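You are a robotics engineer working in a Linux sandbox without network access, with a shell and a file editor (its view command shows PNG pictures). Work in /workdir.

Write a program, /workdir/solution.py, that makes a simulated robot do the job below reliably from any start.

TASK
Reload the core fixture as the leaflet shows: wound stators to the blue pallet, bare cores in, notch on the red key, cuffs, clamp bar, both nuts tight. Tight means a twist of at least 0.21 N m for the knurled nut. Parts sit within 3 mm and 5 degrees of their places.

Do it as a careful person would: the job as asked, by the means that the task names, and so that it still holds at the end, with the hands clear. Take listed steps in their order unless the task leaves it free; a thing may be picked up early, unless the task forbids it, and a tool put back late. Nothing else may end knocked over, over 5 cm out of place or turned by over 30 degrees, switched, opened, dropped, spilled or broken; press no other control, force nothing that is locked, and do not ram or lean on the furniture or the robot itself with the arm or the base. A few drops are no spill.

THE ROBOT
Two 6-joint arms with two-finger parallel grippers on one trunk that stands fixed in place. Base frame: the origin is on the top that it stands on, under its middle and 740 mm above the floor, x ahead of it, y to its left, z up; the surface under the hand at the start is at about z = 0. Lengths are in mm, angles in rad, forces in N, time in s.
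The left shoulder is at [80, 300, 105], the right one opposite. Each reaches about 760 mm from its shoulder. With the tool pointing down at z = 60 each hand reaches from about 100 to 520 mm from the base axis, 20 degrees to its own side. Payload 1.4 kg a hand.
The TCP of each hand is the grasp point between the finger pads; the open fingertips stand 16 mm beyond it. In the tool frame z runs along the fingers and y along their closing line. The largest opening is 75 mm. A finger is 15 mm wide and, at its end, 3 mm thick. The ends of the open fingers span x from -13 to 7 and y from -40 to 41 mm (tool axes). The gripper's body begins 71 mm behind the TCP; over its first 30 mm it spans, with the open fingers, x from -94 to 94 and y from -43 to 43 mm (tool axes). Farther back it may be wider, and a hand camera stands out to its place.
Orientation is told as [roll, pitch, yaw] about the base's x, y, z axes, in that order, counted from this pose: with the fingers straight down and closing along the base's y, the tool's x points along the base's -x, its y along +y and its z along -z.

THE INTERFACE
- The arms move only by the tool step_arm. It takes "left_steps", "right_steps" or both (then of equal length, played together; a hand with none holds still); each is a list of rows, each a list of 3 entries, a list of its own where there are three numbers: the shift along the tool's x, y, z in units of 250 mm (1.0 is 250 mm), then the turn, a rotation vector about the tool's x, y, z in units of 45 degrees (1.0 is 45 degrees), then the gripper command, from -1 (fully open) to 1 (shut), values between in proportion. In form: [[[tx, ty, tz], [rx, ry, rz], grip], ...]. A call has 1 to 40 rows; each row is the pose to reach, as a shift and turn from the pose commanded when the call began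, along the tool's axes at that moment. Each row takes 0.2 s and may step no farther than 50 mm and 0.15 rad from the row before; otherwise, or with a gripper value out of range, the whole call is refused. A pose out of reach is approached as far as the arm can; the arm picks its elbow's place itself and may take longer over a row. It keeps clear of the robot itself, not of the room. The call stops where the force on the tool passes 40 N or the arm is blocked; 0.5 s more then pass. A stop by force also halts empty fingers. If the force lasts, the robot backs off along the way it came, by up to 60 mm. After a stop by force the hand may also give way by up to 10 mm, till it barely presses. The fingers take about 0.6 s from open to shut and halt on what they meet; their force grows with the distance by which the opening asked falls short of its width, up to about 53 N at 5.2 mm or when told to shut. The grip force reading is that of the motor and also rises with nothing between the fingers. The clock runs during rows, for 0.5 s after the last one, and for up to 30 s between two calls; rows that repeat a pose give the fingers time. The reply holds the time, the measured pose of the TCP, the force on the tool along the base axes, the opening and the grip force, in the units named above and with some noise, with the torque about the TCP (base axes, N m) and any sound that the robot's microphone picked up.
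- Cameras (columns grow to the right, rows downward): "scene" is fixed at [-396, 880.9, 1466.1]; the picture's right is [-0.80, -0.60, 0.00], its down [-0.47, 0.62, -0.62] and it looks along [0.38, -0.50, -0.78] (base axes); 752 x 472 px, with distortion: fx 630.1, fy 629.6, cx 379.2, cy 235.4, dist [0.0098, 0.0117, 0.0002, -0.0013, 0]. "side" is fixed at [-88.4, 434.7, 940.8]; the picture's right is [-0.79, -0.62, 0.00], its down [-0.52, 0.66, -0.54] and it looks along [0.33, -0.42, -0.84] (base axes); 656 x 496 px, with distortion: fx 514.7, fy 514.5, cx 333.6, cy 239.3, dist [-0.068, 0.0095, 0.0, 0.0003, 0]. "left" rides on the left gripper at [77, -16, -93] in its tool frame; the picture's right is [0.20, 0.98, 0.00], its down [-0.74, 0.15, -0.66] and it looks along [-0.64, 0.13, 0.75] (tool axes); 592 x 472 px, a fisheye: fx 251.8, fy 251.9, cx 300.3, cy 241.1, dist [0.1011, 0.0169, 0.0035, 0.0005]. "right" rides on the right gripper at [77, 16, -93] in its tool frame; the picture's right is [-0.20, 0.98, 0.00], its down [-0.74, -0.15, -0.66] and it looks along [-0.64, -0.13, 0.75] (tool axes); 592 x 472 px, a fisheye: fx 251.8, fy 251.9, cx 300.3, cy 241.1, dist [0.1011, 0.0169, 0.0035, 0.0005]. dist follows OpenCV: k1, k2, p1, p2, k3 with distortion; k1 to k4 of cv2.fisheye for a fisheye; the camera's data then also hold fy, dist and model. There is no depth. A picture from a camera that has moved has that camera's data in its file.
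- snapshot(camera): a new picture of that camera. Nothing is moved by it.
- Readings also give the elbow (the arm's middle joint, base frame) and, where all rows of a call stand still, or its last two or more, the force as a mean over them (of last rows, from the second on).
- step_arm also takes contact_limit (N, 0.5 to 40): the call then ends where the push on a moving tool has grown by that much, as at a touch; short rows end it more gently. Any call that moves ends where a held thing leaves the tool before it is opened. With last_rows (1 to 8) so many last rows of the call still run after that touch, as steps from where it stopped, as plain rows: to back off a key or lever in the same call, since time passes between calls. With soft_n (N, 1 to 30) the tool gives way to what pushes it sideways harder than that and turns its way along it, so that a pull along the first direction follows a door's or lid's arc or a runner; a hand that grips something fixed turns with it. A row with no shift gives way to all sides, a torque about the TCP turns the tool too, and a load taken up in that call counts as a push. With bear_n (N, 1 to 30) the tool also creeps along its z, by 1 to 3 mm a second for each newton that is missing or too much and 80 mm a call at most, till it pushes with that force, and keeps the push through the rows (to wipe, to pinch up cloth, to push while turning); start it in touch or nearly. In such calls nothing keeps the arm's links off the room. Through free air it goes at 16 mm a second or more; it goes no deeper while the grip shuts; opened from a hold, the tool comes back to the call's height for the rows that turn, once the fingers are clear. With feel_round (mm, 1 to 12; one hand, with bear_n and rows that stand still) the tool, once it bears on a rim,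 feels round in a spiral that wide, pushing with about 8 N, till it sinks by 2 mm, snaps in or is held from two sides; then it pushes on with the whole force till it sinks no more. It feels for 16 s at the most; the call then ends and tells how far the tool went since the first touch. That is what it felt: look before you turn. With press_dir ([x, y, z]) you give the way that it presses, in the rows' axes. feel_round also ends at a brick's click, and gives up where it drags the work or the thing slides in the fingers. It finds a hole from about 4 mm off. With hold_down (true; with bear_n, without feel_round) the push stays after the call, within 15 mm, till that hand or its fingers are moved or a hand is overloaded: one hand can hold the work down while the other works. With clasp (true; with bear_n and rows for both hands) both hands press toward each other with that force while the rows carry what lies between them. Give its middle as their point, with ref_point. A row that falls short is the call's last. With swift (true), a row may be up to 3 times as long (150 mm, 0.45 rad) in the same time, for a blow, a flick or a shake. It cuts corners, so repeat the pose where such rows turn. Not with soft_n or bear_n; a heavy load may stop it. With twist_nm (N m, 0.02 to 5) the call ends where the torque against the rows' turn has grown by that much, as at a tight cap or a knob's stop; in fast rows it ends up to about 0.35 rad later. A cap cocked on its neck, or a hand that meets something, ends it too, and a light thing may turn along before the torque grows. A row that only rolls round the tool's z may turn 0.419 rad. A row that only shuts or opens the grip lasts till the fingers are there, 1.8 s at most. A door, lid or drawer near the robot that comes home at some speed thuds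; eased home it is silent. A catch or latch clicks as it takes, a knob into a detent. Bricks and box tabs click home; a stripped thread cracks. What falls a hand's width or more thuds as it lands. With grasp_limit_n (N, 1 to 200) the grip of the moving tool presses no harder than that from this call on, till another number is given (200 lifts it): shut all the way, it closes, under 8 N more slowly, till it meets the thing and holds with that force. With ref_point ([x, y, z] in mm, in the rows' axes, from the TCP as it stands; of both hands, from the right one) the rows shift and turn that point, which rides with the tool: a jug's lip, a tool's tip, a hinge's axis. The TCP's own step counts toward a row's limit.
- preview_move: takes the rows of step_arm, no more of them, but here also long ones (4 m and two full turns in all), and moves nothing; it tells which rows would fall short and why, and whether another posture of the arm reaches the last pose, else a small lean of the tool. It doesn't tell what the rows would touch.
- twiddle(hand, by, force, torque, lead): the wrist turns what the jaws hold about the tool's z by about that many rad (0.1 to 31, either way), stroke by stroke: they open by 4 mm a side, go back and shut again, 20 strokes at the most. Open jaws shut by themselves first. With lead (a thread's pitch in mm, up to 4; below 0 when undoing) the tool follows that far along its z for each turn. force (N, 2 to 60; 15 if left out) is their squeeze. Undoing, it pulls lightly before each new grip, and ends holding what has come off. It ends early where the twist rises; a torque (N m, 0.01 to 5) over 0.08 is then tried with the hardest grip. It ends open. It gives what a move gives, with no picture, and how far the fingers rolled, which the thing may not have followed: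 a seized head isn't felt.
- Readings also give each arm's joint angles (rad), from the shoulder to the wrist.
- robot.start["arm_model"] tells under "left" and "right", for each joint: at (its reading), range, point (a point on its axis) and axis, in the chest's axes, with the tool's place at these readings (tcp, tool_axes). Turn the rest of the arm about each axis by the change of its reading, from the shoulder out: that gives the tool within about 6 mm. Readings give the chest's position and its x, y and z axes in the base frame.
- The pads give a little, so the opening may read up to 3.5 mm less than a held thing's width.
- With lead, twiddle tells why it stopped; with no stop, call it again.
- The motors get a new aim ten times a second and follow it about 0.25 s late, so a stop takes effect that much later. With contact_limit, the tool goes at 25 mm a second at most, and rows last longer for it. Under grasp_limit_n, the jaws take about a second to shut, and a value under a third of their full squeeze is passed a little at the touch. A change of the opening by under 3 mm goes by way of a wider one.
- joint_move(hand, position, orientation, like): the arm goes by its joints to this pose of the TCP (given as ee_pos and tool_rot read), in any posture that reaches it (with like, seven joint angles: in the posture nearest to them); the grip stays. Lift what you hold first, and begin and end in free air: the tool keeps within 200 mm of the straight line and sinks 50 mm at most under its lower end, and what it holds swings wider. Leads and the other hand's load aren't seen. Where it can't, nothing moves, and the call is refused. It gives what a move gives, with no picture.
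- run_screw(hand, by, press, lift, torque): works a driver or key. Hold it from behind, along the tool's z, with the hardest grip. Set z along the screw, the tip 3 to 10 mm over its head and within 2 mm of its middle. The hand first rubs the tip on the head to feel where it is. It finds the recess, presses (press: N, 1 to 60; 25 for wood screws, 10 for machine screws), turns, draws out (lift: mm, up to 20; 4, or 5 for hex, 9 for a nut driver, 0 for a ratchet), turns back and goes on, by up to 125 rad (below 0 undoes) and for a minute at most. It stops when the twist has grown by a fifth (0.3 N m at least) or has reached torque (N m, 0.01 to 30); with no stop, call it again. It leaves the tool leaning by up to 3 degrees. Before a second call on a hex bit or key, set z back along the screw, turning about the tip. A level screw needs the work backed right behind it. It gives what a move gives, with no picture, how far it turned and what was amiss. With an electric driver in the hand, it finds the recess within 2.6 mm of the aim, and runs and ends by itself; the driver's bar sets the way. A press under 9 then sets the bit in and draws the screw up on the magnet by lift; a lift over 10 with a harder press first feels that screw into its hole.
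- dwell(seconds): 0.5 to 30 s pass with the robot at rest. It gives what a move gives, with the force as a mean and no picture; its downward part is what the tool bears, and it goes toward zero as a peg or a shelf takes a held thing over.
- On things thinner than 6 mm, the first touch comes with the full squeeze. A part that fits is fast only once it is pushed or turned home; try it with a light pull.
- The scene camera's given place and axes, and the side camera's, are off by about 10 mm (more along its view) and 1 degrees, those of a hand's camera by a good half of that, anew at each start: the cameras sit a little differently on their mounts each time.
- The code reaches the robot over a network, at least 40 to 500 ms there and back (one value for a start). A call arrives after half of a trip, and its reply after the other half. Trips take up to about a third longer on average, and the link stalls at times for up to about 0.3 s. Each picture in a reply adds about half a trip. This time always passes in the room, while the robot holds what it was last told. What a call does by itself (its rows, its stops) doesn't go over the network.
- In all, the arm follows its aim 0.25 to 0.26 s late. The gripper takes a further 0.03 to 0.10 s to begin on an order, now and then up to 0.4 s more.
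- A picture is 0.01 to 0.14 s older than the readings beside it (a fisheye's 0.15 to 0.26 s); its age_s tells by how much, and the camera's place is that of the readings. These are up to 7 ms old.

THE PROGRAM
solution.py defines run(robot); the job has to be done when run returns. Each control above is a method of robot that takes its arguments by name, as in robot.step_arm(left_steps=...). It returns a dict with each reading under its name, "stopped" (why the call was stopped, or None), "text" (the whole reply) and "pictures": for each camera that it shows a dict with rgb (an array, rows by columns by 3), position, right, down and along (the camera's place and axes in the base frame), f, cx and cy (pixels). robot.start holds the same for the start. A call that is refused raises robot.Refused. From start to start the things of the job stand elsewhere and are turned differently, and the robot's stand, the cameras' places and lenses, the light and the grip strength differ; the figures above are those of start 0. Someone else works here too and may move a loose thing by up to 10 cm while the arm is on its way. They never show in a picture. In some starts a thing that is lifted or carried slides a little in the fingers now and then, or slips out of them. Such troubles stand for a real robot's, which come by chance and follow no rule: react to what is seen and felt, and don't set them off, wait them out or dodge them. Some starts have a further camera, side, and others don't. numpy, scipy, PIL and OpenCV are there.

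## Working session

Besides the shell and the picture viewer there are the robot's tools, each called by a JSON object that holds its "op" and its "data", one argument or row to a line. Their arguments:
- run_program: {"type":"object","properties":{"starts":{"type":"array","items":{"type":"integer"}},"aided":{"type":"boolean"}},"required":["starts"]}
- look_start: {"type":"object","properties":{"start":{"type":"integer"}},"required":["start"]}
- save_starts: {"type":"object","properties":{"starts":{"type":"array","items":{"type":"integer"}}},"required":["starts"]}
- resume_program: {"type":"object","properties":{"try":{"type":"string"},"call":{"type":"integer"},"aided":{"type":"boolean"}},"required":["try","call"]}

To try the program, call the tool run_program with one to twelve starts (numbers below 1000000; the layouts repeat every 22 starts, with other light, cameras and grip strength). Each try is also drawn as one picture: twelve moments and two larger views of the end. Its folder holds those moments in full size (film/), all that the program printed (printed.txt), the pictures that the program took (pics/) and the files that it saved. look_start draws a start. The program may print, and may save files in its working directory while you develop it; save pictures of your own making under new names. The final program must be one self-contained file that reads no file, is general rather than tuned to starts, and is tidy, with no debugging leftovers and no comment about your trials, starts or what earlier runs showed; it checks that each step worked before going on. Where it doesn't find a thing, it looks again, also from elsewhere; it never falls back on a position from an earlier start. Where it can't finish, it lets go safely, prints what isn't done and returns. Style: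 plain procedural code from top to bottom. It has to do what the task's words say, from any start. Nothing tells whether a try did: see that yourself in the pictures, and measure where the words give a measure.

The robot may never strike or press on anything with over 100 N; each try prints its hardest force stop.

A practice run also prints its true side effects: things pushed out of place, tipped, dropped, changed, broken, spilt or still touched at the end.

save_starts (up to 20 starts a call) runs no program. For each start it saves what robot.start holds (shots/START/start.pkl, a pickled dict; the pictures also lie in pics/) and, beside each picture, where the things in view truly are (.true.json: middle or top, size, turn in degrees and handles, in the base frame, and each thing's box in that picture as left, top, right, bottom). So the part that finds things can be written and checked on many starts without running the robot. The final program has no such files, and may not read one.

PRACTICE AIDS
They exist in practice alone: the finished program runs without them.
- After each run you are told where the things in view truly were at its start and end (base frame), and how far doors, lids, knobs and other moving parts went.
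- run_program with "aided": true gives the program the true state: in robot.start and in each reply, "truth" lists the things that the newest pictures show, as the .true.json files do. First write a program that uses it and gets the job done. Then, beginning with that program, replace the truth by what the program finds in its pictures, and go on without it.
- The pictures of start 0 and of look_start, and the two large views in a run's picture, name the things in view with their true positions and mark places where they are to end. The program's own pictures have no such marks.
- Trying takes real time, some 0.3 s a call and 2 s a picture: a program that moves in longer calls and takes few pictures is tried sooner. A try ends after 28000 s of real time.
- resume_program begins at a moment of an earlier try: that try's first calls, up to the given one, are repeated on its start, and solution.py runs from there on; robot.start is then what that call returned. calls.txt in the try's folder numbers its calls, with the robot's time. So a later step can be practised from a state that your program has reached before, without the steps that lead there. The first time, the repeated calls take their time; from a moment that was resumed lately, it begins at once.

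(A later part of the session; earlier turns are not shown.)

```bash
cd /workdir; cat src/f_motion.py src/g_plan.py
```

```text
# ---------------------------------------------------------------- moving the arms

FRICTION = np.array([0.004, 0.008, 0.014, 0.0105, 0.0095, 0.011])
FRICTION_BY_REACH = np.array([0, 2.8, 0, 6, 15, 0]) * 1e-5
STIFFNESS = np.array([80, 80, 80, 10, 10, 10]) * 1000.0
TUCKED = np.array([0.0, -0.1, 1.65, 1.3, np.pi / 2, 0.0])
PARKED = TUCKED - [0.8, 0, 0, 0, 0, 0]
arms = {}


def note_readings(reply):
    for hand in HANDS:
        rot = Rotation.from_euler("xyz", reply[hand + "_tool_rot"]).as_matrix() @ TOOL_DOWN
        arms[hand].update(joints=chain_angles(hand, (np.array(reply[hand + "_ee_pos"]), rot)),
                          width=reply[hand + "_gripper_width"])


def reset_arms(robot):
    """An arm's aim is its commanded joint angles, its way how each joint moved last, from -1 to 1."""
    for hand in HANDS:
        arms[hand] = dict(way=np.zeros(6), opening=75, part=None, hold=None, adrift=True, blocked=[])
    note_readings(robot.start)
    for arm in arms.values():
        arm["aim"] = arm["joints"]


def load_of(hand):
    return SHAPES[arms[hand]["part"]["kind"]]["weight"] if arms[hand]["part"] else 0.0


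def true_joints(hand):
    return corrected(hand, arms[hand]["joints"], arms[hand]["way"], load_of(hand))


def tool_pose(hand):
    return forward(hand, true_joints(hand))[0]


def sag(hand, q):
    """What the joints have to be told beyond their place to bear the held part."""
    return jacobian(hand, q, np.zeros(3))[2] * load_of(hand) / STIFFNESS


def friction(hand, q):
    """What the joints have to be told beyond their place to move at all."""
    return FRICTION + FRICTION_BY_REACH * abs(jacobian(hand, q, GRIPPER_MIDDLE)[2])


def joint_room(hand, q):
    """How far the joints are from their limits and the elbow from being straight."""
    q = q - arm_numbers(hand, OFFSET)
    room = np.minimum(q - JOINT_LOW, JOINT_HIGH - q).min(-1)
    return np.nan_to_num(np.minimum(room, q[..., 2] - 0.45), nan=-1.0)


def body_room(hand, q):
    """How far the gripper is from where the robot stops it short of its own body."""
    mirror, (tool, points, axes) = np.array([1, -SIDE[hand], 1]), chain(hand, q - arm_numbers(hand, OFFSET))
    balls, shoulder, elbow = carry(tool, GUARD_BALLS[:, :3] * mirror), points[..., 1:2, :], points[..., 2:3, :]
    upper_arm = shoulder, elbow - 28 * cross(axes[..., 1:2, :], unit(elbow - shoulder)), 45
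    gaps = []
    for start, end, radius in [(rod[:3] * mirror, rod[3:6] * mirror, rod[6]) for rod in GUARD_RODS] + [upper_arm]:
        share = np.clip(((balls - start) * (end - start)).sum(-1) / norm(end - start)**2, 0, 1)
        gaps.append(norm(balls - start - share[..., None] * (end - start)) - GUARD_BALLS[:, 3] - radius)
    return np.nan_to_num(np.min(gaps, (0, -1)), nan=-99)


def back_off(robot, hand):
    """Shifts a gripper that was stopped short of the robot's own body a little away from it."""
    arm, (position, rot) = arms[hand], tool_pose(hand)
    shifts = 15 * unit(np.mgrid[-1:2, -1:2, 0:2].reshape(3, -1).T + 0.1 * UP)
    rooms = body_room(hand, inverse(hand, (position + shifts, np.tile(rot, (len(shifts), 1, 1)))))
    for shift in shifts[np.argsort(-rooms)[:10:2]]:
        reply = robot.step_arm(**{hand + "_steps": [[(shift @ rot / 250).tolist(), [0, 0, 0], 1 - arm["opening"] / 37.5]]})
        note_readings(reply)
        if "out of reach" not in reply["text"]:
            break


def command(robot, hand, aims, pace=30, **options):
    """Plays joint aims in rows no longer than the pace. Gives the reply, or None if the arm was stopped."""
    arm, rows = arms[hand], []
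    for start, end in zip([arm["aim"]] + aims, aims):
        (places, rots), _, _ = chain(hand, np.linspace(start, end, 9))
        swing = norm(to_vector(rots[1:] @ np.swapaxes(rots[:-1], 1, 2))).max()
        rows += list(np.linspace(start, end, 2 + int(8 * max(norm(np.diff(places, axis=0)).max() / pace, swing / 0.14)))[1:])
    rows.append(rows[-1])
    for chunk in np.array_split(rows, 1 + len(rows) // 40):
        shifts, rots = compose(invert(chain(hand, arm["aim"])[0]), chain(hand, chunk)[0])
        steps = [[shift.tolist(), spin.tolist(), float(1 - arm["opening"] / 37.5)]
                 for shift, spin in zip(shifts / 250, to_vector(rots) / (np.pi / 4))]
        reply = robot.step_arm(**{hand + "_steps": steps}, **options)
        note_readings(reply)
        arm["aim"] = chunk[-1]
        if reply["stopped"] or "out of reach" in reply["text"]:
            if "would meet" in reply["text"]:
                back_off(robot, hand)
            arm["blocked"].append(aims[-1])
            for halted in arms.values() if reply["stopped"] else [arm]:
                halted.update(aim=halted["joints"], adrift=True)
            return None
    return reply


def aims_for(hand, route):
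    """Joint aims that make up for the joints' errors, their friction and the load along a route."""
    arm, aims = arms[hand], []
    for start, end in zip([true_joints(hand)] + route, route):
        arm["way"] = np.clip(arm["way"] + (end - start) / 0.004, -1, 1)
        aims.append(end - joint_error(hand, end, arm["way"], load_of(hand)) + friction(hand, end) * arm["way"] + sag(hand, end))
    return aims


def follow(robot, hand, route, pace=30, **options):
    return command(robot, hand, aims_for(hand, route), pace, **options)


def wrist_step(hand, hold, goal):
    """The turns of the shoulder and the wrist that bring a held thing to a goal's place and heading."""
    now = compose(tool_pose(hand), hold)
    error = np.r_[goal[0] - now[0], 100 * to_vector(goal[1] @ now[1].T)[2]]
    gains = jacobian(hand, true_joints(hand), hold[0])[[0, 1, 2, 5]] * [0, 1, 0, 1, 1, 1] * [[1], [1], [1], [100]]
    return np.linalg.solve(gains.T @ gains + 100 * np.eye(6), gains.T @ error)


def steer(robot, hand, hold, goal, least):
    """Corrects what is left after a move. The light joints do it, each if it is off by more than its least."""
    arm, push = arms[hand], np.full(6, 0.85)
    for _ in range(5):
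        step, before = wrist_step(hand, hold, goal), arm["joints"]
        step[abs(step) < least] = 0
        if not step.any():
            return True
        arm["way"] = np.clip(arm["way"] + step / 0.004, -1, 1)
        if not command(robot, hand, [before + step + np.sign(step) * push * friction(hand, before) + sag(hand, before)]):
            return False
        push = np.where(abs(arm["joints"] - before) < 0.3 * abs(step), push + 0.2, 0.85)
    return True


def set_opening(robot, hand, opening):
    arms[hand]["opening"] = opening
    command(robot, hand, [arms[hand]["aim"]] * 3)
    return arms[hand]["width"]


def regain_aim(robot, hand):
    """After a stop the commanded pose is known only roughly. This sets it anew, in free air."""
    arm = arms[hand]
    position, rot = chain(hand, arm["aim"])[0]
    try:
        note_readings(robot.joint_move(hand=hand, position=position.tolist(),
                                       orientation=Rotation.from_matrix(rot @ TOOL_DOWN).as_euler("xyz").tolist()))
        arm["adrift"] = False
    except robot.Refused:
        pass


def lifted(hand, q, height):
    """Joint angles with the tool higher, and leaning outward as far as the arm needs for that."""
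    (position, rot), _, axes = forward(hand, q)
    leans, upward = np.arange(0, 0.9, 0.02)[:, None], unit(UP - rot[2, 1] * rot[:, 1])
    options = np.vstack([inverse(hand, (position + height * upward, from_vector(-leans * axes[1]) @ rot)), q])
    return options[np.argmax(np.minimum(joint_room(hand, options), min(0.06, joint_room(hand, q))))]


def gripper_points(hand, width):
    """Points on the fingers, the gripper's body, the camera and the wrist, in the tool frame."""
    finger = []
    for z in (16, 9, 0, -13, -26, -39, -52):
        back = z - 19
        finger += [(x, np.interp(z, (-52, -13, 16), (24, 7, 2)), z) for x in np.linspace(back, 8, 2 - back // 14)]
        finger.append((back, 0, z))
    body = [(x, y, z) for x, z in ((-94, -58), (-62, -58), (-26, -66), (8, -66), (-94, -101)) for y in (-43, 0, 43)]
    camera = [(x, y - 16 * SIDE[hand], z) for x, z in ((40, -95), (65, -82), (88, -82), (108, -100), (108, -125))
              for y in (-20, 0, 20)]
    wrist = [circle(42, z, WRIST[0], spacing=99)[::2, :3] for z in (-130, -180, -240)]
    return np.vstack([finger_points(np.array(finger), sign, width) for sign in (1, -1)] + [body, camera] + wrist)


def crowding(hand, route, points, solids):
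    """A cost for the length of a route and for how near the points on the tool come to things."""
    steps = np.vstack([np.linspace(a, b, 2 + int(abs(b - a) @ [12, 12, 10, 7, 5, 4]))[1:] for a, b in zip(route, route[1:])])
    places = carry(forward(hand, steps)[0], points)
    gaps = np.minimum(nearest(places, solids, 30), places[..., 2] - 25 * (room_at(places) < 15)).min(1)
    return (np.maximum(24 - np.minimum(gaps, body_room(hand, steps) + 8), 0)**2).sum() / 20 + len(steps) / 5


def travel(robot, hand, goal, opening=None):
    """Takes the arm to these joint angles over whatever is in between."""
    arm = arms[hand]
    if arm["adrift"]:
        regain_aim(robot, hand)
    start, arm["opening"] = true_joints(hand), arm["opening"] if opening is None else opening
    points, solids = gripper_points(hand, max(arm["width"], arm["opening"])), all_solids()
    if arm["part"]:
        points = np.vstack([points, carry(arm["hold"], hull_points(arm["part"]["kind"]))])
    routes = [[start, goal]]
    for height, tuck in ((30, 0), (60, 0), (95, 0), (40, 0.35), (80, 0.35), (40, 0.7), (80, 0.7), (60, 1)):
        first, last = lifted(hand, start, height), lifted(hand, goal, height)
        inner = [q + tuck * (TUCKED - q) * [0, 1, 1, 1, 1, 0] for q in (first, last)]
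        routes.append([start, first, *inner[:2 * bool(tuck)], last, goal])
    return follow(robot, hand, min(routes, key=lambda route: crowding(hand, route, points, solids))[1:])


def park(robot, hand):
    if abs(true_joints(hand)[:4] - PARKED[:4]).max() > 0.15:
        travel(robot, hand, PARKED)


def take_turn(robot, hand, goal, opening):
    """Has the other arm make way, then takes this one to the joint angles."""
    park(robot, HANDS[1 - HANDS.index(hand)])
    return travel(robot, hand, goal, opening)


def rise(robot, hand, height):
    q = true_joints(hand)
    return follow(robot, hand, [lifted(hand, q, share * height) for share in (0.3, 0.6, 1)], 12)


def take_view(robot, hand):
    arm = arms[hand]
    view = make_view(robot.snapshot(camera=hand)["pictures"][hand])
    view.update(hand=hand, joints=arm["joints"], way=arm["way"], load=load_of(hand), width=arm["width"])
    return view


def look(robot, hand):
    """A new view from a hand's camera, which also keeps the arm's calibration true."""
    arm, view = arms[hand], take_view(robot, hand)
    mask_gripper(view, mount_pose(hand))
    add_colours(view, world[hand])
    held = solids_of(arm["part"]["kind"], compose(tool_pose(hand), arm["hold"])) if arm["part"] else NO_SOLIDS
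    view["hits"] = localise(view, np.vstack([held] + [solids_of(part["kind"], part["pose"])
                                                      for part in world["parts"] if not part["hand"]]))
    for part in world["parts"]:
        if part["seat"]:
            part["pose"] = seat_pose(part["seat"])
    return view


# The survey's tool poses for the right arm: bearing and distance from its foot, height, roll, sideways lean.
SURVEY = [(-0.5, 270, 200, -1.9, 0.4), (0.0, 350, 230, -1.9, 0.4), (0.55, 300, 210, -1.9, 0.4), (1.0, 270, 200, -1.9, 0.4),
          (1.1, 250, 200, 1.9, -0.4), (0.5, 330, 230, 1.9, -0.4), (-0.15, 370, 230, 1.9, -0.4), (-0.7, 330, 230, 1.9, -0.4)]


def survey(robot):
    """Views of the whole bench from high up, by one arm after the other."""
    views = []
    reset_belief()
    for hand in HANDS:
        arms[hand]["opening"] = 75
        follow(robot, hand, [lifted(hand, true_joints(hand), 70)])
        regain_aim(robot, hand)
        follow(robot, hand, [PARKED])
    for hand in HANDS:
        mirror = -SIDE[hand]
        for bearing, distance, height, roll, lean in SURVEY:
            swing = turn(2, mirror * bearing)
            pose = (swing @ [distance, 0, height] + [60, -300 * mirror, 0],
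                    swing @ turn(1, -0.3) @ turn(0, mirror * lean) @ turn(2, mirror * roll) @ TOOL_DOWN)
            follow(robot, hand, [inverse(hand, pose)], 40)
            views.append(take_view(robot, hand))
        follow(robot, hand, [PARKED], 40)
    return views


# ---------------------------------------------------------------- planning

PAD = np.array([0.0, 0.0, 10.0])
YAWS = np.arange(36) * np.pi / 18
PITCHES = np.arange(-31, 32) * 0.1
HANDOVER_COST = 14
COST_LIMIT = 70


def grasps(kind):
    """The tool's poses in a part's frame, by yaw about the part's axis and pitch about the closing line."""
    grip, middle = SHAPES[kind]["grip"], SHAPES[kind]["solids"][0][2]
    rot = turn(2, YAWS)[:, None] @ turn(1, PITCHES) @ TOOL_DOWN
    return np.interp(abs(PITCHES), (1.1, 2.1), (grip, 2 * middle - grip))[:, None] * UP - rot @ PAD, rot


def closeness(places, solids, margins=0.0):
    """A cost that grows steeply as sets of points come near solids, the bench or unknown clutter."""
    gaps = [(gap - margins).min(-1) for gap in distances(places, solids, 25)]
    clutter = (ramp(-room_at(places), -14, -4) * ramp(-places[..., 2], -50, -25)).max(-1)
    return np.exp(np.minimum(4 - np.array(gaps + [99 + clutter]), 30) / 2.5).sum(0) + 4 * clutter


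def tool_costs(hand, tools, opening, solids, spare=0):
    """How hard it is to have the open gripper at each of these poses, with some room to spare."""
    points, q = gripper_points(hand, opening), inverse(hand, tools)
    margins, room = spare + 7 * ramp(-points[:, 2], 0, 60), joint_room(hand, q)
    floor = (carry(tools, points)[..., 2] - margins).min(-1)
    costs, usable = np.full(room.shape, np.inf), (room > 0.05) & (floor > 0) & (tools[1][..., 2, 2] < -0.3)
    if usable.any():
        places = carry((tools[0][usable], tools[1][usable]), points)
        above = inverse(hand, (tools[0][usable] + 40 * UP, tools[1][usable]))
        guard = np.minimum(body_room(hand, q[usable]), body_room(hand, np.where(np.isnan(above), q[usable], above)) + 3)
        costs[usable] = (closeness(places, solids, margins) + 70 * ramp(-guard, -18, 2)**2
                         + sum(20 * np.exp(-(norm(q[usable] - failed) / 0.35)**2) for failed in arms[hand]["blocked"]))
    return costs + np.exp(np.minimum(4 - floor, 30) / 2.5) + 3 * ramp(-room, -0.3, -0.05)**2 + 4 * (1 + tools[1][..., 2, 2])


def grasp_costs(hand, kind, pose, solids):
    return tool_costs(hand, compose(pose, grasps(kind)), SHAPES[kind]["opening"], solids)


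def viewpoint(target, sight, distance):
    """A hand and its joint angles for a clear look at a point from about a direction, and how far off that is."""
    random, solids, options = np.random.default_rng(0), all_solids(), []
    yaw, pitch, roll, stretch = random.uniform(-1, 1, (4, 1500))
    rot = turn(2, np.pi * yaw) @ turn(1, pitch) @ turn(0, 0.6 * roll) @ TOOL_DOWN
    for hand in HANDS:
        eye, axes = mount_pose(hand)
        ray = rot @ axes @ unit(np.array([0, -0.3, 1]))
        tools = target - distance * (1 + 0.2 * stretch[:, None]) * ray - rot @ eye, rot
        q, off = inverse(hand, tools), np.arccos(np.clip(-ray @ sight, -1, 1))
        costs = tool_costs(hand, tools, 75, solids, 20) + 30 * off**2 + 2 * norm(np.nan_to_num(q) - true_joints(hand))
        options.append((costs.min(), hand, q[costs.argmin()], off[costs.argmin()]))
    cost, *best = min(options, key=lambda option: option[0])
    return best if cost < COST_LIMIT else None


def turned(costs):
    """Grasp costs for each turn of the part about the vertical."""
    return costs[(np.arange(36)[:, None] + np.arange(36)) % 36]


def loose_parts(kind=None):
    return [part for part in world["parts"] if not part["seat"] and kind in (None, part["kind"])]


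def gap_between(part, kind, pose):
    return nearest(carry(part["pose"], hull_points(part["kind"])), solids_of(kind, pose)).min()


def stroke_for(hand, seat, hold):
    """The headings along the longest clockwise turn that a hand can give a nut on its stud."""
    poses = np.tile(seat_pose(seat)[0], (36, 1)), turn(2, YAWS)
    free = tool_costs(hand, compose(poses, invert(hold)), SHAPES["nut"]["opening"], all_solids()) < 5
    lengths = np.cumprod(free[(np.arange(36)[:, None] - np.arange(36)) % 36], 1).sum(1)
    return YAWS[lengths.argmax()] - np.arange(0, YAWS[max(lengths.max() - 1, 3)], 0.13)


def seat_costs(hand, seat, part):
    """Grasp costs at a seat, for each turn of the part that fits it."""
    kind, pose = seat[0], seat_pose(seat)
    blocked = any(gap_between(other, kind, pose) < 0 for other in loose_parts() if other is not part)
    costs = turned(grasp_costs(hand, kind, pose, all_solids(part))) + 6 * PITCHES**2 + 99 * blocked
    costs[np.arange(36) % (36 // SHAPES[kind]["alike"]) > 0] = np.inf
    if kind == "nut":
        span = np.ptp(stroke_for(hand, seat, (SHAPES[kind]["grip"] * UP + PAD, TOOL_DOWN)))
        costs[..., (abs(PITCHES) > 0.01) | (span < 1)] = np.inf
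        costs += 30 / span - 7
    return costs


def free_spots(part, target):
    """Roomy points of the bench, the ones on the way from the part to the target first."""
    points, found = BENCH[65:250:5, 140:640:5].reshape(-1, 3), []
    room = np.minimum(nearest(points + 8 * UP, all_solids(part)), room_at(points))
    merit = np.minimum(room, 95) - 0.08 * (norm(points - part["pose"][0]) + norm(points - target))
    merit[room < SHAPES[part["kind"]]["width"] / 2 + 16] = -np.inf
    while len(found) < 12 and merit.max() > -np.inf:
        found.append(points[merit.argmax()])
        merit[norm(points - found[-1]) < 65] = -np.inf
    return found


def make_plan(part, hand, yaw, pitch, goal, seat, cost):
    position, rot = grasps(part["kind"])
    return dict(part=part, hand=hand, hold=invert((position[yaw, pitch], rot[yaw, pitch])), goal=goal, seat=seat, cost=cost)


def direct_plan(part, picks, seat, places):
    """The best way to take a part straight to a seat."""
    costs = np.array([picks[hand] + places[hand] for hand in HANDS])
    side, spin, yaw, pitch = np.unravel_index(costs.argmin(), costs.shape)
    goal = compose(seat_pose(seat), (np.zeros(3), turn(2, YAWS[spin])))
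    return make_plan(part, HANDS[side], yaw, pitch, goal, seat, costs.min())


def release_cost(tilt):
    """The cost of letting a part go at a tilt, from which it should come to stand or to lie on its side."""
    return np.interp(abs(tilt), (0, 0.2, 0.41, 0.5, 1.2, 1.29, 1.55, 1.91, 2), (0, 1.6, 6.6, 99, 99, 15, 8, 26, 99))


def spot_costs(kind, spot, side, solids, onward):
    """For a part standing on a spot, or lying on one or the other side: the costs of grasps there and of going on."""
    shape = SHAPES[kind]
    pose = spot + (shape["width"] / 2 - shape["grip"] if side else shape["rest"]) * UP, np.eye(3)
    there = {hand: turned(grasp_costs(hand, kind, pose, solids)) for hand in HANDS}
    if side:
        either = np.min([(costs, np.roll(costs[..., ::-1], 18, 0)) for costs in there.values()], (0, 1))
        pitches = abs(PITCHES - side * np.pi / 2)
        return there, (either + np.where(pitches < 1.2, 4 * pitches**2, np.inf)).min(-1)
    later = closeness(carry((pose[0], turn(2, YAWS)), hull_points(kind)), solids, 5)
    if onward:
        later = later + np.min([(there[hand] + onward[hand]).min((1, 2)) for hand in HANDS], 0)
    return there, later[:, None]


def indirect_plan(part, picks, target, onward):
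    """The best way to put a part on a free spot, given the grasp costs for its way on from there.

    A part that lies on its side or upside down may be laid on its side, to be stood up with the next grasp.
    """
    kind, solids, best = part["kind"], all_solids(part), dict(cost=np.inf)
    tilts = PITCHES - PITCHES[:, None]
    for side in (0, 1, -1) if tilt_of(part["pose"]) > 1 else (0,):
        releases = np.where(np.rint(tilts / (np.pi / 2)) == side, release_cost(tilts), np.inf)
        releases += HANDOVER_COST * (side and tilt_of(part["pose"]) < 2)
        for spot in free_spots(part, target):
            there, later = spot_costs(kind, spot, side, solids, onward)
            for hand in HANDS:
                holds = picks[hand][:, :, None] + releases
                costs = holds.min(1) + there[hand] + later[..., None] + HANDOVER_COST
                if costs.min() < best["cost"]:
                    spin, yaw, final = np.unravel_index(costs.argmin(), costs.shape)
                    pitch = holds[yaw, :, final].argmin()
                    rot = turn(2, YAWS[spin] + YAWS[yaw]) @ turn(1, tilts[pitch, final]) @ turn(2, -YAWS[yaw])
                    best = make_plan(part, hand, yaw, pitch, resting(kind, (spot, rot)), None, costs.min())
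    return best


def pick_costs(part, settled=None):
    """Grasp costs for a part where it lies. A settled hand would rather stay as it is turned."""
    kind, solids = part["kind"], all_solids(part)
    swept = closeness(carry(part["pose"], hull_points(kind))[None] + 25 * UP, solids, -6)[0]
    costs = {hand: grasp_costs(hand, kind, part["pose"], solids) + min(swept, 30) for hand in HANDS}
    if settled:
        likeness = (compose(part["pose"], grasps(kind))[1] * tool_pose(settled)[1]).sum((-1, -2))
        costs[settled] = costs[settled] - 5 * ramp(likeness, 2.5, 3)
    return costs


def free_seats(kind):
    taken = [part["seat"] for part in world["parts"]]
    return [(kind, number) for number in range(WANTED[kind]) if (kind, number) not in taken]


def plan_part(part, seat, settled=None):
    """The best next move for a part on its way to a seat, or with no seat out of the way."""
    picks = pick_costs(part, settled)
    if not seat:
        return indirect_plan(part, picks, part["pose"][0], None)
    places = {hand: seat_costs(hand, seat, part) for hand in HANDS}
    best = direct_plan(part, picks, seat, places)
    if part["kind"] == "nut" and tilt_of(part["pose"]) > 0.15:
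        best["cost"] += 30
    if best["cost"] > HANDOVER_COST + 8 + min(costs.min() for costs in picks.values()):
        onward = {hand: places[hand].min(0) for hand in HANDS}
        best = min(best, indirect_plan(part, picks, seat_pose(seat)[0], onward), key=lambda plan: plan["cost"])
    return best


def easiest_goal(hand, poses, extra=0):
    """Of many poses for the held part, the one that the hand reaches best, or None."""
    arm = arms[hand]
    costs = tool_costs(hand, compose(poses, invert(arm["hold"])), SHAPES[arm["part"]["kind"]]["opening"], all_solids())
    costs = costs + extra + 2 * norm(to_vector(poses[1] @ compose(tool_pose(hand), arm["hold"])[1].T))
    return (poses[0][costs.argmin()], poses[1][costs.argmin()]) if costs.min() < COST_LIMIT else None


def spare_goal(hand):
    """A pose in which the hand can set down the part that it holds, on a free spot or where it was; or None."""
    part, pose = arms[hand]["part"], compose(tool_pose(hand), arms[hand]["hold"])
    closing = arms[hand]["hold"][1][1]
    squared = turn(2, np.arctan2(closing[0], closing[1]))
    rots = [turn(2, yaw) @ turn(1, tilt) @ squared for yaw in YAWS[::2] for tilt in (0, -0.2, 0.2, -0.4, 0.4, -1.5, 1.5)]
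    options = [resting(part["kind"], (spot, rot)) for spot in free_spots(dict(part, pose=pose), pose[0]) for rot in rots]
    poses = [np.array(column) for column in zip(part["pose"], *options)]
    crowded = closeness(carry(poses, hull_points(part["kind"])), all_solids(), 3)
    return easiest_goal(hand, poses, np.r_[10, (crowded + release_cost(tilt_of(poses)))[1:]])


def choose_move(kind):
    """Pairs the loose parts of a kind with the free seats, and gives the pair that is easiest now."""
    parts, seats = loose_parts(kind), free_seats(kind)
    costs = np.zeros((len(parts), len(seats)))
    for row, part in enumerate(parts):
        picks = pick_costs(part)
        least = min(min(pick.min() for pick in picks.values()), COST_LIMIT)
        for column, seat in enumerate(seats):
            places = {hand: seat_costs(hand, seat, part) for hand in HANDS}
            detour = least + HANDOVER_COST + 8 + min(min(place.min() for place in places.values()), COST_LIMIT)
            costs[row, column] = min(direct_plan(part, picks, seat, places)["cost"], detour) + 10 * part["misses"]
    row, column = min(zip(*linear_sum_assignment(costs)), key=lambda pair: costs[pair])
    return parts[row], seats[column]
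```

```bash
cd /workdir; cat src/h_task.py
```

```text
# ---------------------------------------------------------------- looking for parts

CERTAIN = 3


def forget(part):
    world["parts"] = [other for other in world["parts"] if other is not part]


def look_at(robot, target, sight, distance, leeway=1.0):
    """A view of a point from about a direction, or None if no hand gets within the leeway of that."""
    choice = viewpoint(target, unit(sight), distance)
    if not choice or choice[2] > leeway:
        return None
    take_turn(robot, choice[0], choice[1], 75)
    return look(robot, choice[0])


def search(robot, kind, targets, sight=UP):
    """Looks at one point of the bench after the other till one more part of a kind is found."""
    known = len(parts_of(kind))
    for target in targets:
        if view := look_at(robot, target * [1, 1, 0], sight, 270):
            discover(kind, [view])
        if len(parts_of(kind)) > known:
            return True
    return False


def search_bench(robot, kind):
    """Searches the whole bench from above, then from either side."""
    middle = stand_pose("fixture")[0] * [0, 1, 0]
    rows = [middle + [x, y, 0] for y in (-380, -130, 130, 380) for x in (190, 430)]
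    return any(search(robot, kind, rows[::order], np.array(sight))
               for order, sight in ((1, [0, 0, 1]), (-1, [-0.2, 0.5, 1]), (1, [-0.2, -0.5, 1])))


def search_near(robot, part, view=None):
    """Gives a part up as not being where it was thought, and looks for it round there."""
    forget(part)
    known = len(parts_of(part["kind"]))
    if view:
        discover(part["kind"], [view])
    if len(parts_of(part["kind"])) == known:
        search(robot, part["kind"], part["pose"][0] + [[0, 0, 0], [40, 80, 0], [-40, -80, 0]])


def weigh_ends(part, pose, view):
    """Counts what a view tells about which end of a stator or a core is its top. Gives the pose with that end as z."""
    pose = pose if pose[1][:, 2] @ part["pose"][1][:, 2] > 0 else upended(pose)
    side = shows_top(pose, view)
    end = pose if side > 0 else upended(pose)
    if abs(side) > 0.5:
        mark = lead_marks(end, view) if part["kind"] == "stator" else red_mark(end, [view])[1]
        part["certainty"] += np.sign(side) * (CERTAIN * (mark > MARKED) - (mark < BLANK))
    if part["certainty"] < 0:
        pose, part["certainty"] = upended(pose), -part["certainty"]
    return pose


def find_again(part, view):
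    """Updates a part's pose from a close view, and how certain it is which way up it is. False if the part isn't there."""
    kind, solids, before = part["kind"], all_solids(part), part["pose"]
    spread = (4, 4, 2, 0.015, 0.015, 0.04) if kind == "bar" else (5, 5, 2.5, 0.1, 0.1, 0.1)
    before = before[0] - min(0, lowest(kind, before)) * UP, before[1]
    pose, score = track_part(kind, before, [view], solids, spread, 0.6)
    if kind != "bar":
        pose, score = rested(kind, pose, score, [view], solids, 0.6)
    if kind != "bar" and score < 0.6:
        other, fit = search_part(kind, before[0], [masked(view, kind, part)], solids, (8, 8, 6))
        pose, score = (other, fit) if other and fit - doubt(kind, other, part) > score + 0.05 else (pose, score)
    part["score"] = score
    if score < 0.3:
        return False
    agreement = pose[1][:, 2] @ before[1][:, 2]
    if kind in ("stator", "core"):
        part["certainty"] *= abs(agreement) > 0.8
        pose = weigh_ends(part, pose, view)
    else:
        part["certainty"] = part["certainty"] * (agreement > 0.8) + (CERTAIN if tilt_of(pose) < 0.4 else CERTAIN / 2)
    part["pose"] = headed(kind, pose, [view], before)
    return True


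def find_top(robot, part):
    """Looks at a part from several sides, and at both its ends if it lies, till it is certain which way up it is."""
    sight = -part["pose"][1][:, 2]
    for bearing in (0, 2.1, 4.2, 1):
        if part["certainty"] < CERTAIN:
            axis = part["pose"][1][:, 2] * [1, 1, 0]
            sight = np.copysign(1, -axis @ sight) * axis + 0.8 * UP + 0.25 * turn(2, bearing)[:, 0]
            if view := look_at(robot, part["pose"][0], sight, 180, 0.5):
                find_again(part, view)
    part["certainty"] = CERTAIN


def check_on(robot, hand, part):
    """Looks at a part from over it. If it isn't there, looks for it elsewhere and gives False."""
    view = look(robot, hand)
    if find_again(part, view):
        return True
    search_near(robot, part, view)
    return False


# ---------------------------------------------------------------- picking

HOVER = 50
GRIP_LEAST = np.array([9, 0.008, 9, 0.008, 0.012, 0.06])


def joints_for(hand, pose, hold):
    return inverse(hand, compose(pose, invert(hold)))


def held_pose(hand):
    return compose(tool_pose(hand), arms[hand]["hold"])


def holding(hand):
    return abs(arms[hand]["width"] + 1 - SHAPES[arms[hand]["part"]["kind"]]["width"]) < 5


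def approach(robot, part, seat):
    """Brings a hand over a part and looks at it from there. Gives the plan for it, or None."""
    settled = None
    for _ in range(6):
        if part["certainty"] < CERTAIN and (settled or tilt_of(part["pose"]) > 1.1):
            find_top(robot, part)
            settled = None
        plan = plan_part(part, seat, settled)
        if plan["cost"] > COST_LIMIT:
            return None
        hand = plan["hand"]
        hover = lifted(hand, joints_for(hand, part["pose"], plan["hold"]), HOVER)
        if hand == settled and abs(hover - true_joints(hand)) @ [350, 350, 300, 100, 70, 50] < 50:
            return plan
        settled = hand if take_turn(robot, hand, hover, SHAPES[part["kind"]]["opening"]) else None
        if settled and not check_on(robot, hand, part):
            return None
    return None


def let_go(robot, hand, pose):
    """Opens the fingers and lifts them clear of a part, which is then thought to be at a pose."""
    arm, part = arms[hand], arms[hand]["part"]
    part.update(hand=None, pose=pose, certainty=0)
    arm["part"] = None
    set_opening(robot, hand, SHAPES[part["kind"]]["opening"])
    rise(robot, hand, HOVER)


def pick(robot, plan):
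    """Grips a part from the hover and lifts it. False if it isn't in the hand then."""
    hand, part, hold = plan["hand"], plan["part"], plan["hold"]
    q = joints_for(hand, part["pose"], hold)
    if not (follow(robot, hand, [lifted(hand, q, HOVER - 8)])
            and follow(robot, hand, [lifted(hand, q, height) for height in (28, 14, 0)], 10)
            and norm(compose(tool_pose(hand), hold)[0] - part["pose"][0]) < 10
            and steer(robot, hand, hold, part["pose"], GRIP_LEAST)):
        rise(robot, hand, HOVER)
        return False
    hold = compose(invert(tool_pose(hand)), part["pose"])[0] * [1, 0, 1], hold[1]
    set_opening(robot, hand, 0)
    part["hand"] = hand
    arms[hand].update(part=part, hold=hold)
    if not (holding(hand) and rise(robot, hand, 40) and holding(hand)):
        let_go(robot, hand, part["pose"])
        check_on(robot, hand, part)
        return False
    return True


# ---------------------------------------------------------------- placing

NUT_LEAD = 1.25 / (2 * np.pi)
NUT_RUN = 36
TIGHT = 0.33


def measure_hold(robot, hand):
    """Looks at the held part and at what is under it, and updates how the part sits in the hand."""
    arm, view = arms[hand], look(robot, hand)
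    kind, inside = arm["part"]["kind"], dict(view, pose=mount_pose(hand), clear=view["lit"])
    before = arm["hold"][0] * [1, 0, 1], arm["hold"][1]
    spread = (1.5, 1, 1.5, 0.02, 0.03, 0.05) if kind == "nut" else (3, 1, 3, 0.02, 0.07, 0.05)
    hold, score = track_part(kind, before, [inside], NO_SOLIDS, spread, 1)
    if score < 0.5:
        wider = track_part(kind, before, [inside], NO_SOLIDS, (7, 1, 7, 0.04, 0.25, 0.12), 1)
        hold, score = wider if wider[1] > score + 0.04 else (hold, score)
    arm["part"]["score"] = score
    if score > 0.25:
        arm["hold"] = hold


def bring(robot, hand, goal, height):
    """Carries the held part to a height over a goal and measures it there. False if it doesn't get there."""
    for _ in range(3):
        before = arms[hand]["hold"]
        q = joints_for(hand, goal, before)
        if joint_room(hand, q) < 0 or not travel(robot, hand, lifted(hand, q, height)) or not holding(hand):
            return False
        measure_hold(robot, hand)
        if norm(difference(arms[hand]["hold"], before) * [1, 1, 1, 50, 50, 50]) < 8:
            break
    return joint_room(hand, joints_for(hand, goal, arms[hand]["hold"])) > 0


def wobble(robot, hand, goal, bearing):
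    """Lowers the held part into its seat, circling and leaning, so that its low edge finds the way in."""
    hold, shape = arms[hand]["hold"], SHAPES[arms[hand]["part"]["kind"]]
    heights = np.r_[np.linspace(5, -5, 32) + shape["entry"], np.linspace(shape["entry"] - 5, shape["depth"], 9)[1:]]
    angles, share = np.arange(40) * np.pi / 4, np.clip(np.linspace(39 / 8, 0, 40), 0, 1)[:, None]
    lean = np.tile(shape["lean"] * np.array([np.sin(bearing), -np.cos(bearing)]), (40, 1))
    steps = share * np.c_[shape["circle"] * np.cos(angles), shape["circle"] * np.sin(angles), 0 * angles,
                          lean, shape["swing"] * np.sin(0.7 * angles)]
    route = joints_for(hand, nudge(goal, steps + heights[:, None] * np.eye(6)[2]), hold)
    return (joint_room(hand, route).min() > -0.05 and follow(robot, hand, [lifted(hand, route[0], 6), route[0]], 8)
            and follow(robot, hand, list(route)))


def is_seated(part, view):
    """Whether a view shows a part as it is meant to stand. If not, its pose is set to what the view shows."""
    pose, score = track_part(part["kind"], part["pose"], [view], all_solids(part), (2, 2, 3, 0.06, 0.06, 0.02), 1)
    off = difference(pose, part["pose"])
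    if score > 0.33 and norm(off[:2]) < 3 and -4 < off[2] < 2 and norm(off[3:5]) < 0.07 and abs(off[5]) < 0.07:
        return True
    find_again(part, view)
    return False


def turn_nut(robot, hand, seat, hold, heights, headings, pace=30):
    """Takes a hand through the poses that it has with a nut at these heights over its seat and these headings."""
    poses = seat_pose(seat)[0] + (heights + 0 * headings)[:, None] * UP, turn(2, headings)
    return follow(robot, hand, list(joints_for(hand, poses, hold)), pace)


def start_nut(robot, hand, seat, headings):
    """Gives the held nut its first turn on the stud. False if it then comes off at a light pull."""
    hold = arms[hand]["hold"]
    if not turn_nut(robot, hand, seat, hold, SHAPES["nut"]["depth"], headings):
        return not holding(hand)
    low = held_pose(hand)[0][2]
    if not turn_nut(robot, hand, seat, hold, 14, headings[-1:], 3):
        return True
    if held_pose(hand)[0][2] > low + 3.5 and holding(hand):
        return False
    turn_nut(robot, hand, seat, hold, 6, headings[-1:], 3)
    return True


def regrip_nut(robot, hand, seat, hold, height, headings):
    """Opens the fingers, goes back to the start of the stroke and shuts them. False if no nut is in them then."""
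    set_opening(robot, hand, SHAPES["nut"]["opening"])
    now = np.cos(headings - heading_of(compose(tool_pose(hand), hold))).argmax()
    if arms[hand]["adrift"] or not turn_nut(robot, hand, seat, hold, height, headings[now::-1]):
        rise(robot, hand, HOVER)
        if not travel(robot, hand, lifted(hand, joints_for(hand, (seat_pose(seat)[0], turn(2, headings[0])), hold), HOVER)):
            return False
        look(robot, hand)
        turn_nut(robot, hand, seat, hold, height + np.array([28, 14, 0]), headings[[0, 0, 0]], 10)
    set_opening(robot, hand, 0)
    return holding(hand)


def tighten(robot, hand, seat, hold):
    """Runs a started nut down, in short pieces near its seat, till the wrist's twist tells twice that it is tight."""
    headings = stroke_for(hand, seat, hold)
    span, idle, strained, misses = headings[0] - headings[-1], [], 0, 0
    turned = span
    while turned < 1.6 * NUT_RUN and misses < 4:
        heights = np.maximum(NUT_RUN - turned + headings - headings[0], 0) * NUT_LEAD
        if not regrip_nut(robot, hand, seat, hold, heights[0], headings):
            misses += 2
            arms[hand]["adrift"] = True
            continue
        careful = turned + span > NUT_RUN - 2 or misses or strained
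        for piece in np.array_split(np.arange(1, len(headings)), len(headings) // 3 if careful else 1):
            reply = turn_nut(robot, hand, seat, hold, heights[piece], headings[piece])
            if not reply:
                misses += 1
                break
            twist = reply[hand + "_wrist_torque"][2]
            strained = strained + 1 if twist > TIGHT + min(np.median(idle or [1]), 0.15) else 0
            if strained == 2:
                return True
            idle.append(twist)
        turned += span
    return False


def insert(robot, plan):
    """Tries to get the held part down into its seat, or a nut onto its thread. Gives the seated pose, or None."""
    hand, seat, kind = plan["hand"], plan["seat"], plan["part"]["kind"]
    spin = compose(invert(seat_pose(seat)), plan["goal"])
    for attempt in range(4):
        if kind == "nut":
            headings = stroke_for(hand, seat, arms[hand]["hold"])
            spin = np.zeros(3), turn(2, headings[0] - heading_of(seat_pose(seat)))
        if bring(robot, hand, compose(seat_pose(seat), spin), SHAPES[kind]["entry"] + 24):
            goal = compose(seat_pose(seat), spin)
            if kind == "nut" and arms[hand]["hold"][1][2, 2] > -0.985:
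                break
            if (wobble(robot, hand, goal, heading_of(seat_pose(seat)) + (0, 1.6, -1.6, 0)[attempt])
                    and held_pose(hand)[0][2] < goal[0][2] + SHAPES[kind]["home"]
                    and (kind != "nut" or start_nut(robot, hand, seat, headings))):
                return goal
            rise(robot, hand, SHAPES[kind]["entry"] + 15)
        elif holding(hand):
            rots = turn(2, YAWS[::36 // SHAPES[kind]["alike"]])
            goal = easiest_goal(hand, compose(seat_pose(seat), (np.zeros((len(rots), 3)), rots)))
            if not goal:
                break
            spin = compose(invert(seat_pose(seat)), goal)
        if not holding(hand):
            break
    return None


def set_down(robot, hand, goal):
    """Stands the held part on the bench, at the goal or else on another free spot."""
    arm, part = arms[hand], arms[hand]["part"]
    for _ in range(3):
        goal = goal or spare_goal(hand)
        if goal and bring(robot, hand, goal, 30) or not holding(hand):
            break
        goal = None
    if not holding(hand):
        return False
    goal = goal or resting(part["kind"], (held_pose(hand)[0] * [1, 1, 0], held_pose(hand)[1]))
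    q = np.nan_to_num(joints_for(hand, nudge(goal, -3 * np.eye(6)[2]), arm["hold"]) - true_joints(hand)) + true_joints(hand)
    follow(robot, hand, [lifted(hand, q, 12), q], 6)
    upright = np.r_[goal[0][:2], SHAPES[part["kind"]]["rest"]], turn(2, heading_of(goal))
    let_go(robot, hand, upright if tilt_of(goal) < 0.5 else goal)
    check_on(robot, hand, part)
    return True


def deliver(robot, plan):
    """Takes the held part to its seat and checks it there, or else stands it on the bench. True if it went as planned."""
    hand, part, seat = plan["hand"], plan["part"], plan["seat"]
    if seat and (goal := insert(robot, plan)):
        tight = part["kind"] == "nut" and tighten(robot, hand, seat, plan["hold"])
        let_go(robot, hand, goal)
        view = look(robot, hand)
        part["pose"] = seat_pose(seat)[0], goal[1]
        seated = is_seated(part, view)
        if part["kind"] != "nut":
            part["seat"] = seat if seated else None
        elif tight or part["score"] > 0.3 and norm((part["pose"][0] - goal[0])[:2]) < 4:
            part.update(seat=seat, faulty=not (tight and seated))
        return bool(part["seat"])
    if holding(hand) and set_down(robot, hand, None if seat else plan["goal"]):
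        return not seat
    let_go(robot, hand, held_pose(hand))
    search_near(robot, part)
    return False


# ---------------------------------------------------------------- the job

def move_part(robot, part, seat):
    plan = approach(robot, part, seat)
    return bool(plan) and pick(robot, plan) and deliver(robot, plan)


def make_room(robot, part, seat):
    """Moves aside the loose part that crowds another part or its seat the most."""
    others = [(min(gap_between(other, part["kind"], pose) for pose in (part["pose"], seat_pose(seat))), other)
              for other in loose_parts() if other is not part and other["kind"] != "bar"]
    gap, other = min(others, key=lambda item: item[0], default=(99, None))
    return gap < 25 and move_part(robot, other, None)


def fill_seats(robot, kind):
    """Puts all parts of a kind in their seats. False if that fails."""
    for _ in range(3 * WANTED[kind] + 10):
        if len(parts_of(kind)) < WANTED[kind]:
            search_bench(robot, kind)
        if not loose_parts(kind):
            break
        part, seat = choose_move(kind)
        if not move_part(robot, part, seat) and any(other is part for other in world["parts"]):
            part["misses"] += 1
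            if part["misses"] == 2:
                make_room(robot, part, seat)
            if part["misses"] == 4:
                world["ghosts"].append(part["pose"][0])
                search_near(robot, part)
    return not free_seats(kind) and not any(part["faulty"] for part in parts_of(kind))


STEPS = {"stator": "wound stators onto the pallet", "core": "bare cores into the fixture", "cuff": "cuffs onto the cores",
         "bar": "clamp bar onto the studs", "nut": "both nuts tight"}


def run(robot):
    prepare_shapes()
    reset_arms(robot)
    if not any(map_bench(survey(robot)) for _ in range(2)):
        print("Nothing is done: the fixture or the pallet was not found.")
        return
    steps = list(STEPS)
    while steps and fill_seats(robot, steps[0]):
        steps.pop(0)
    for hand in HANDS:
        park(robot, hand)
    print("Not done: " + "; ".join(STEPS[kind] for kind in steps) + "." if steps else "The fixture is reloaded.")
```

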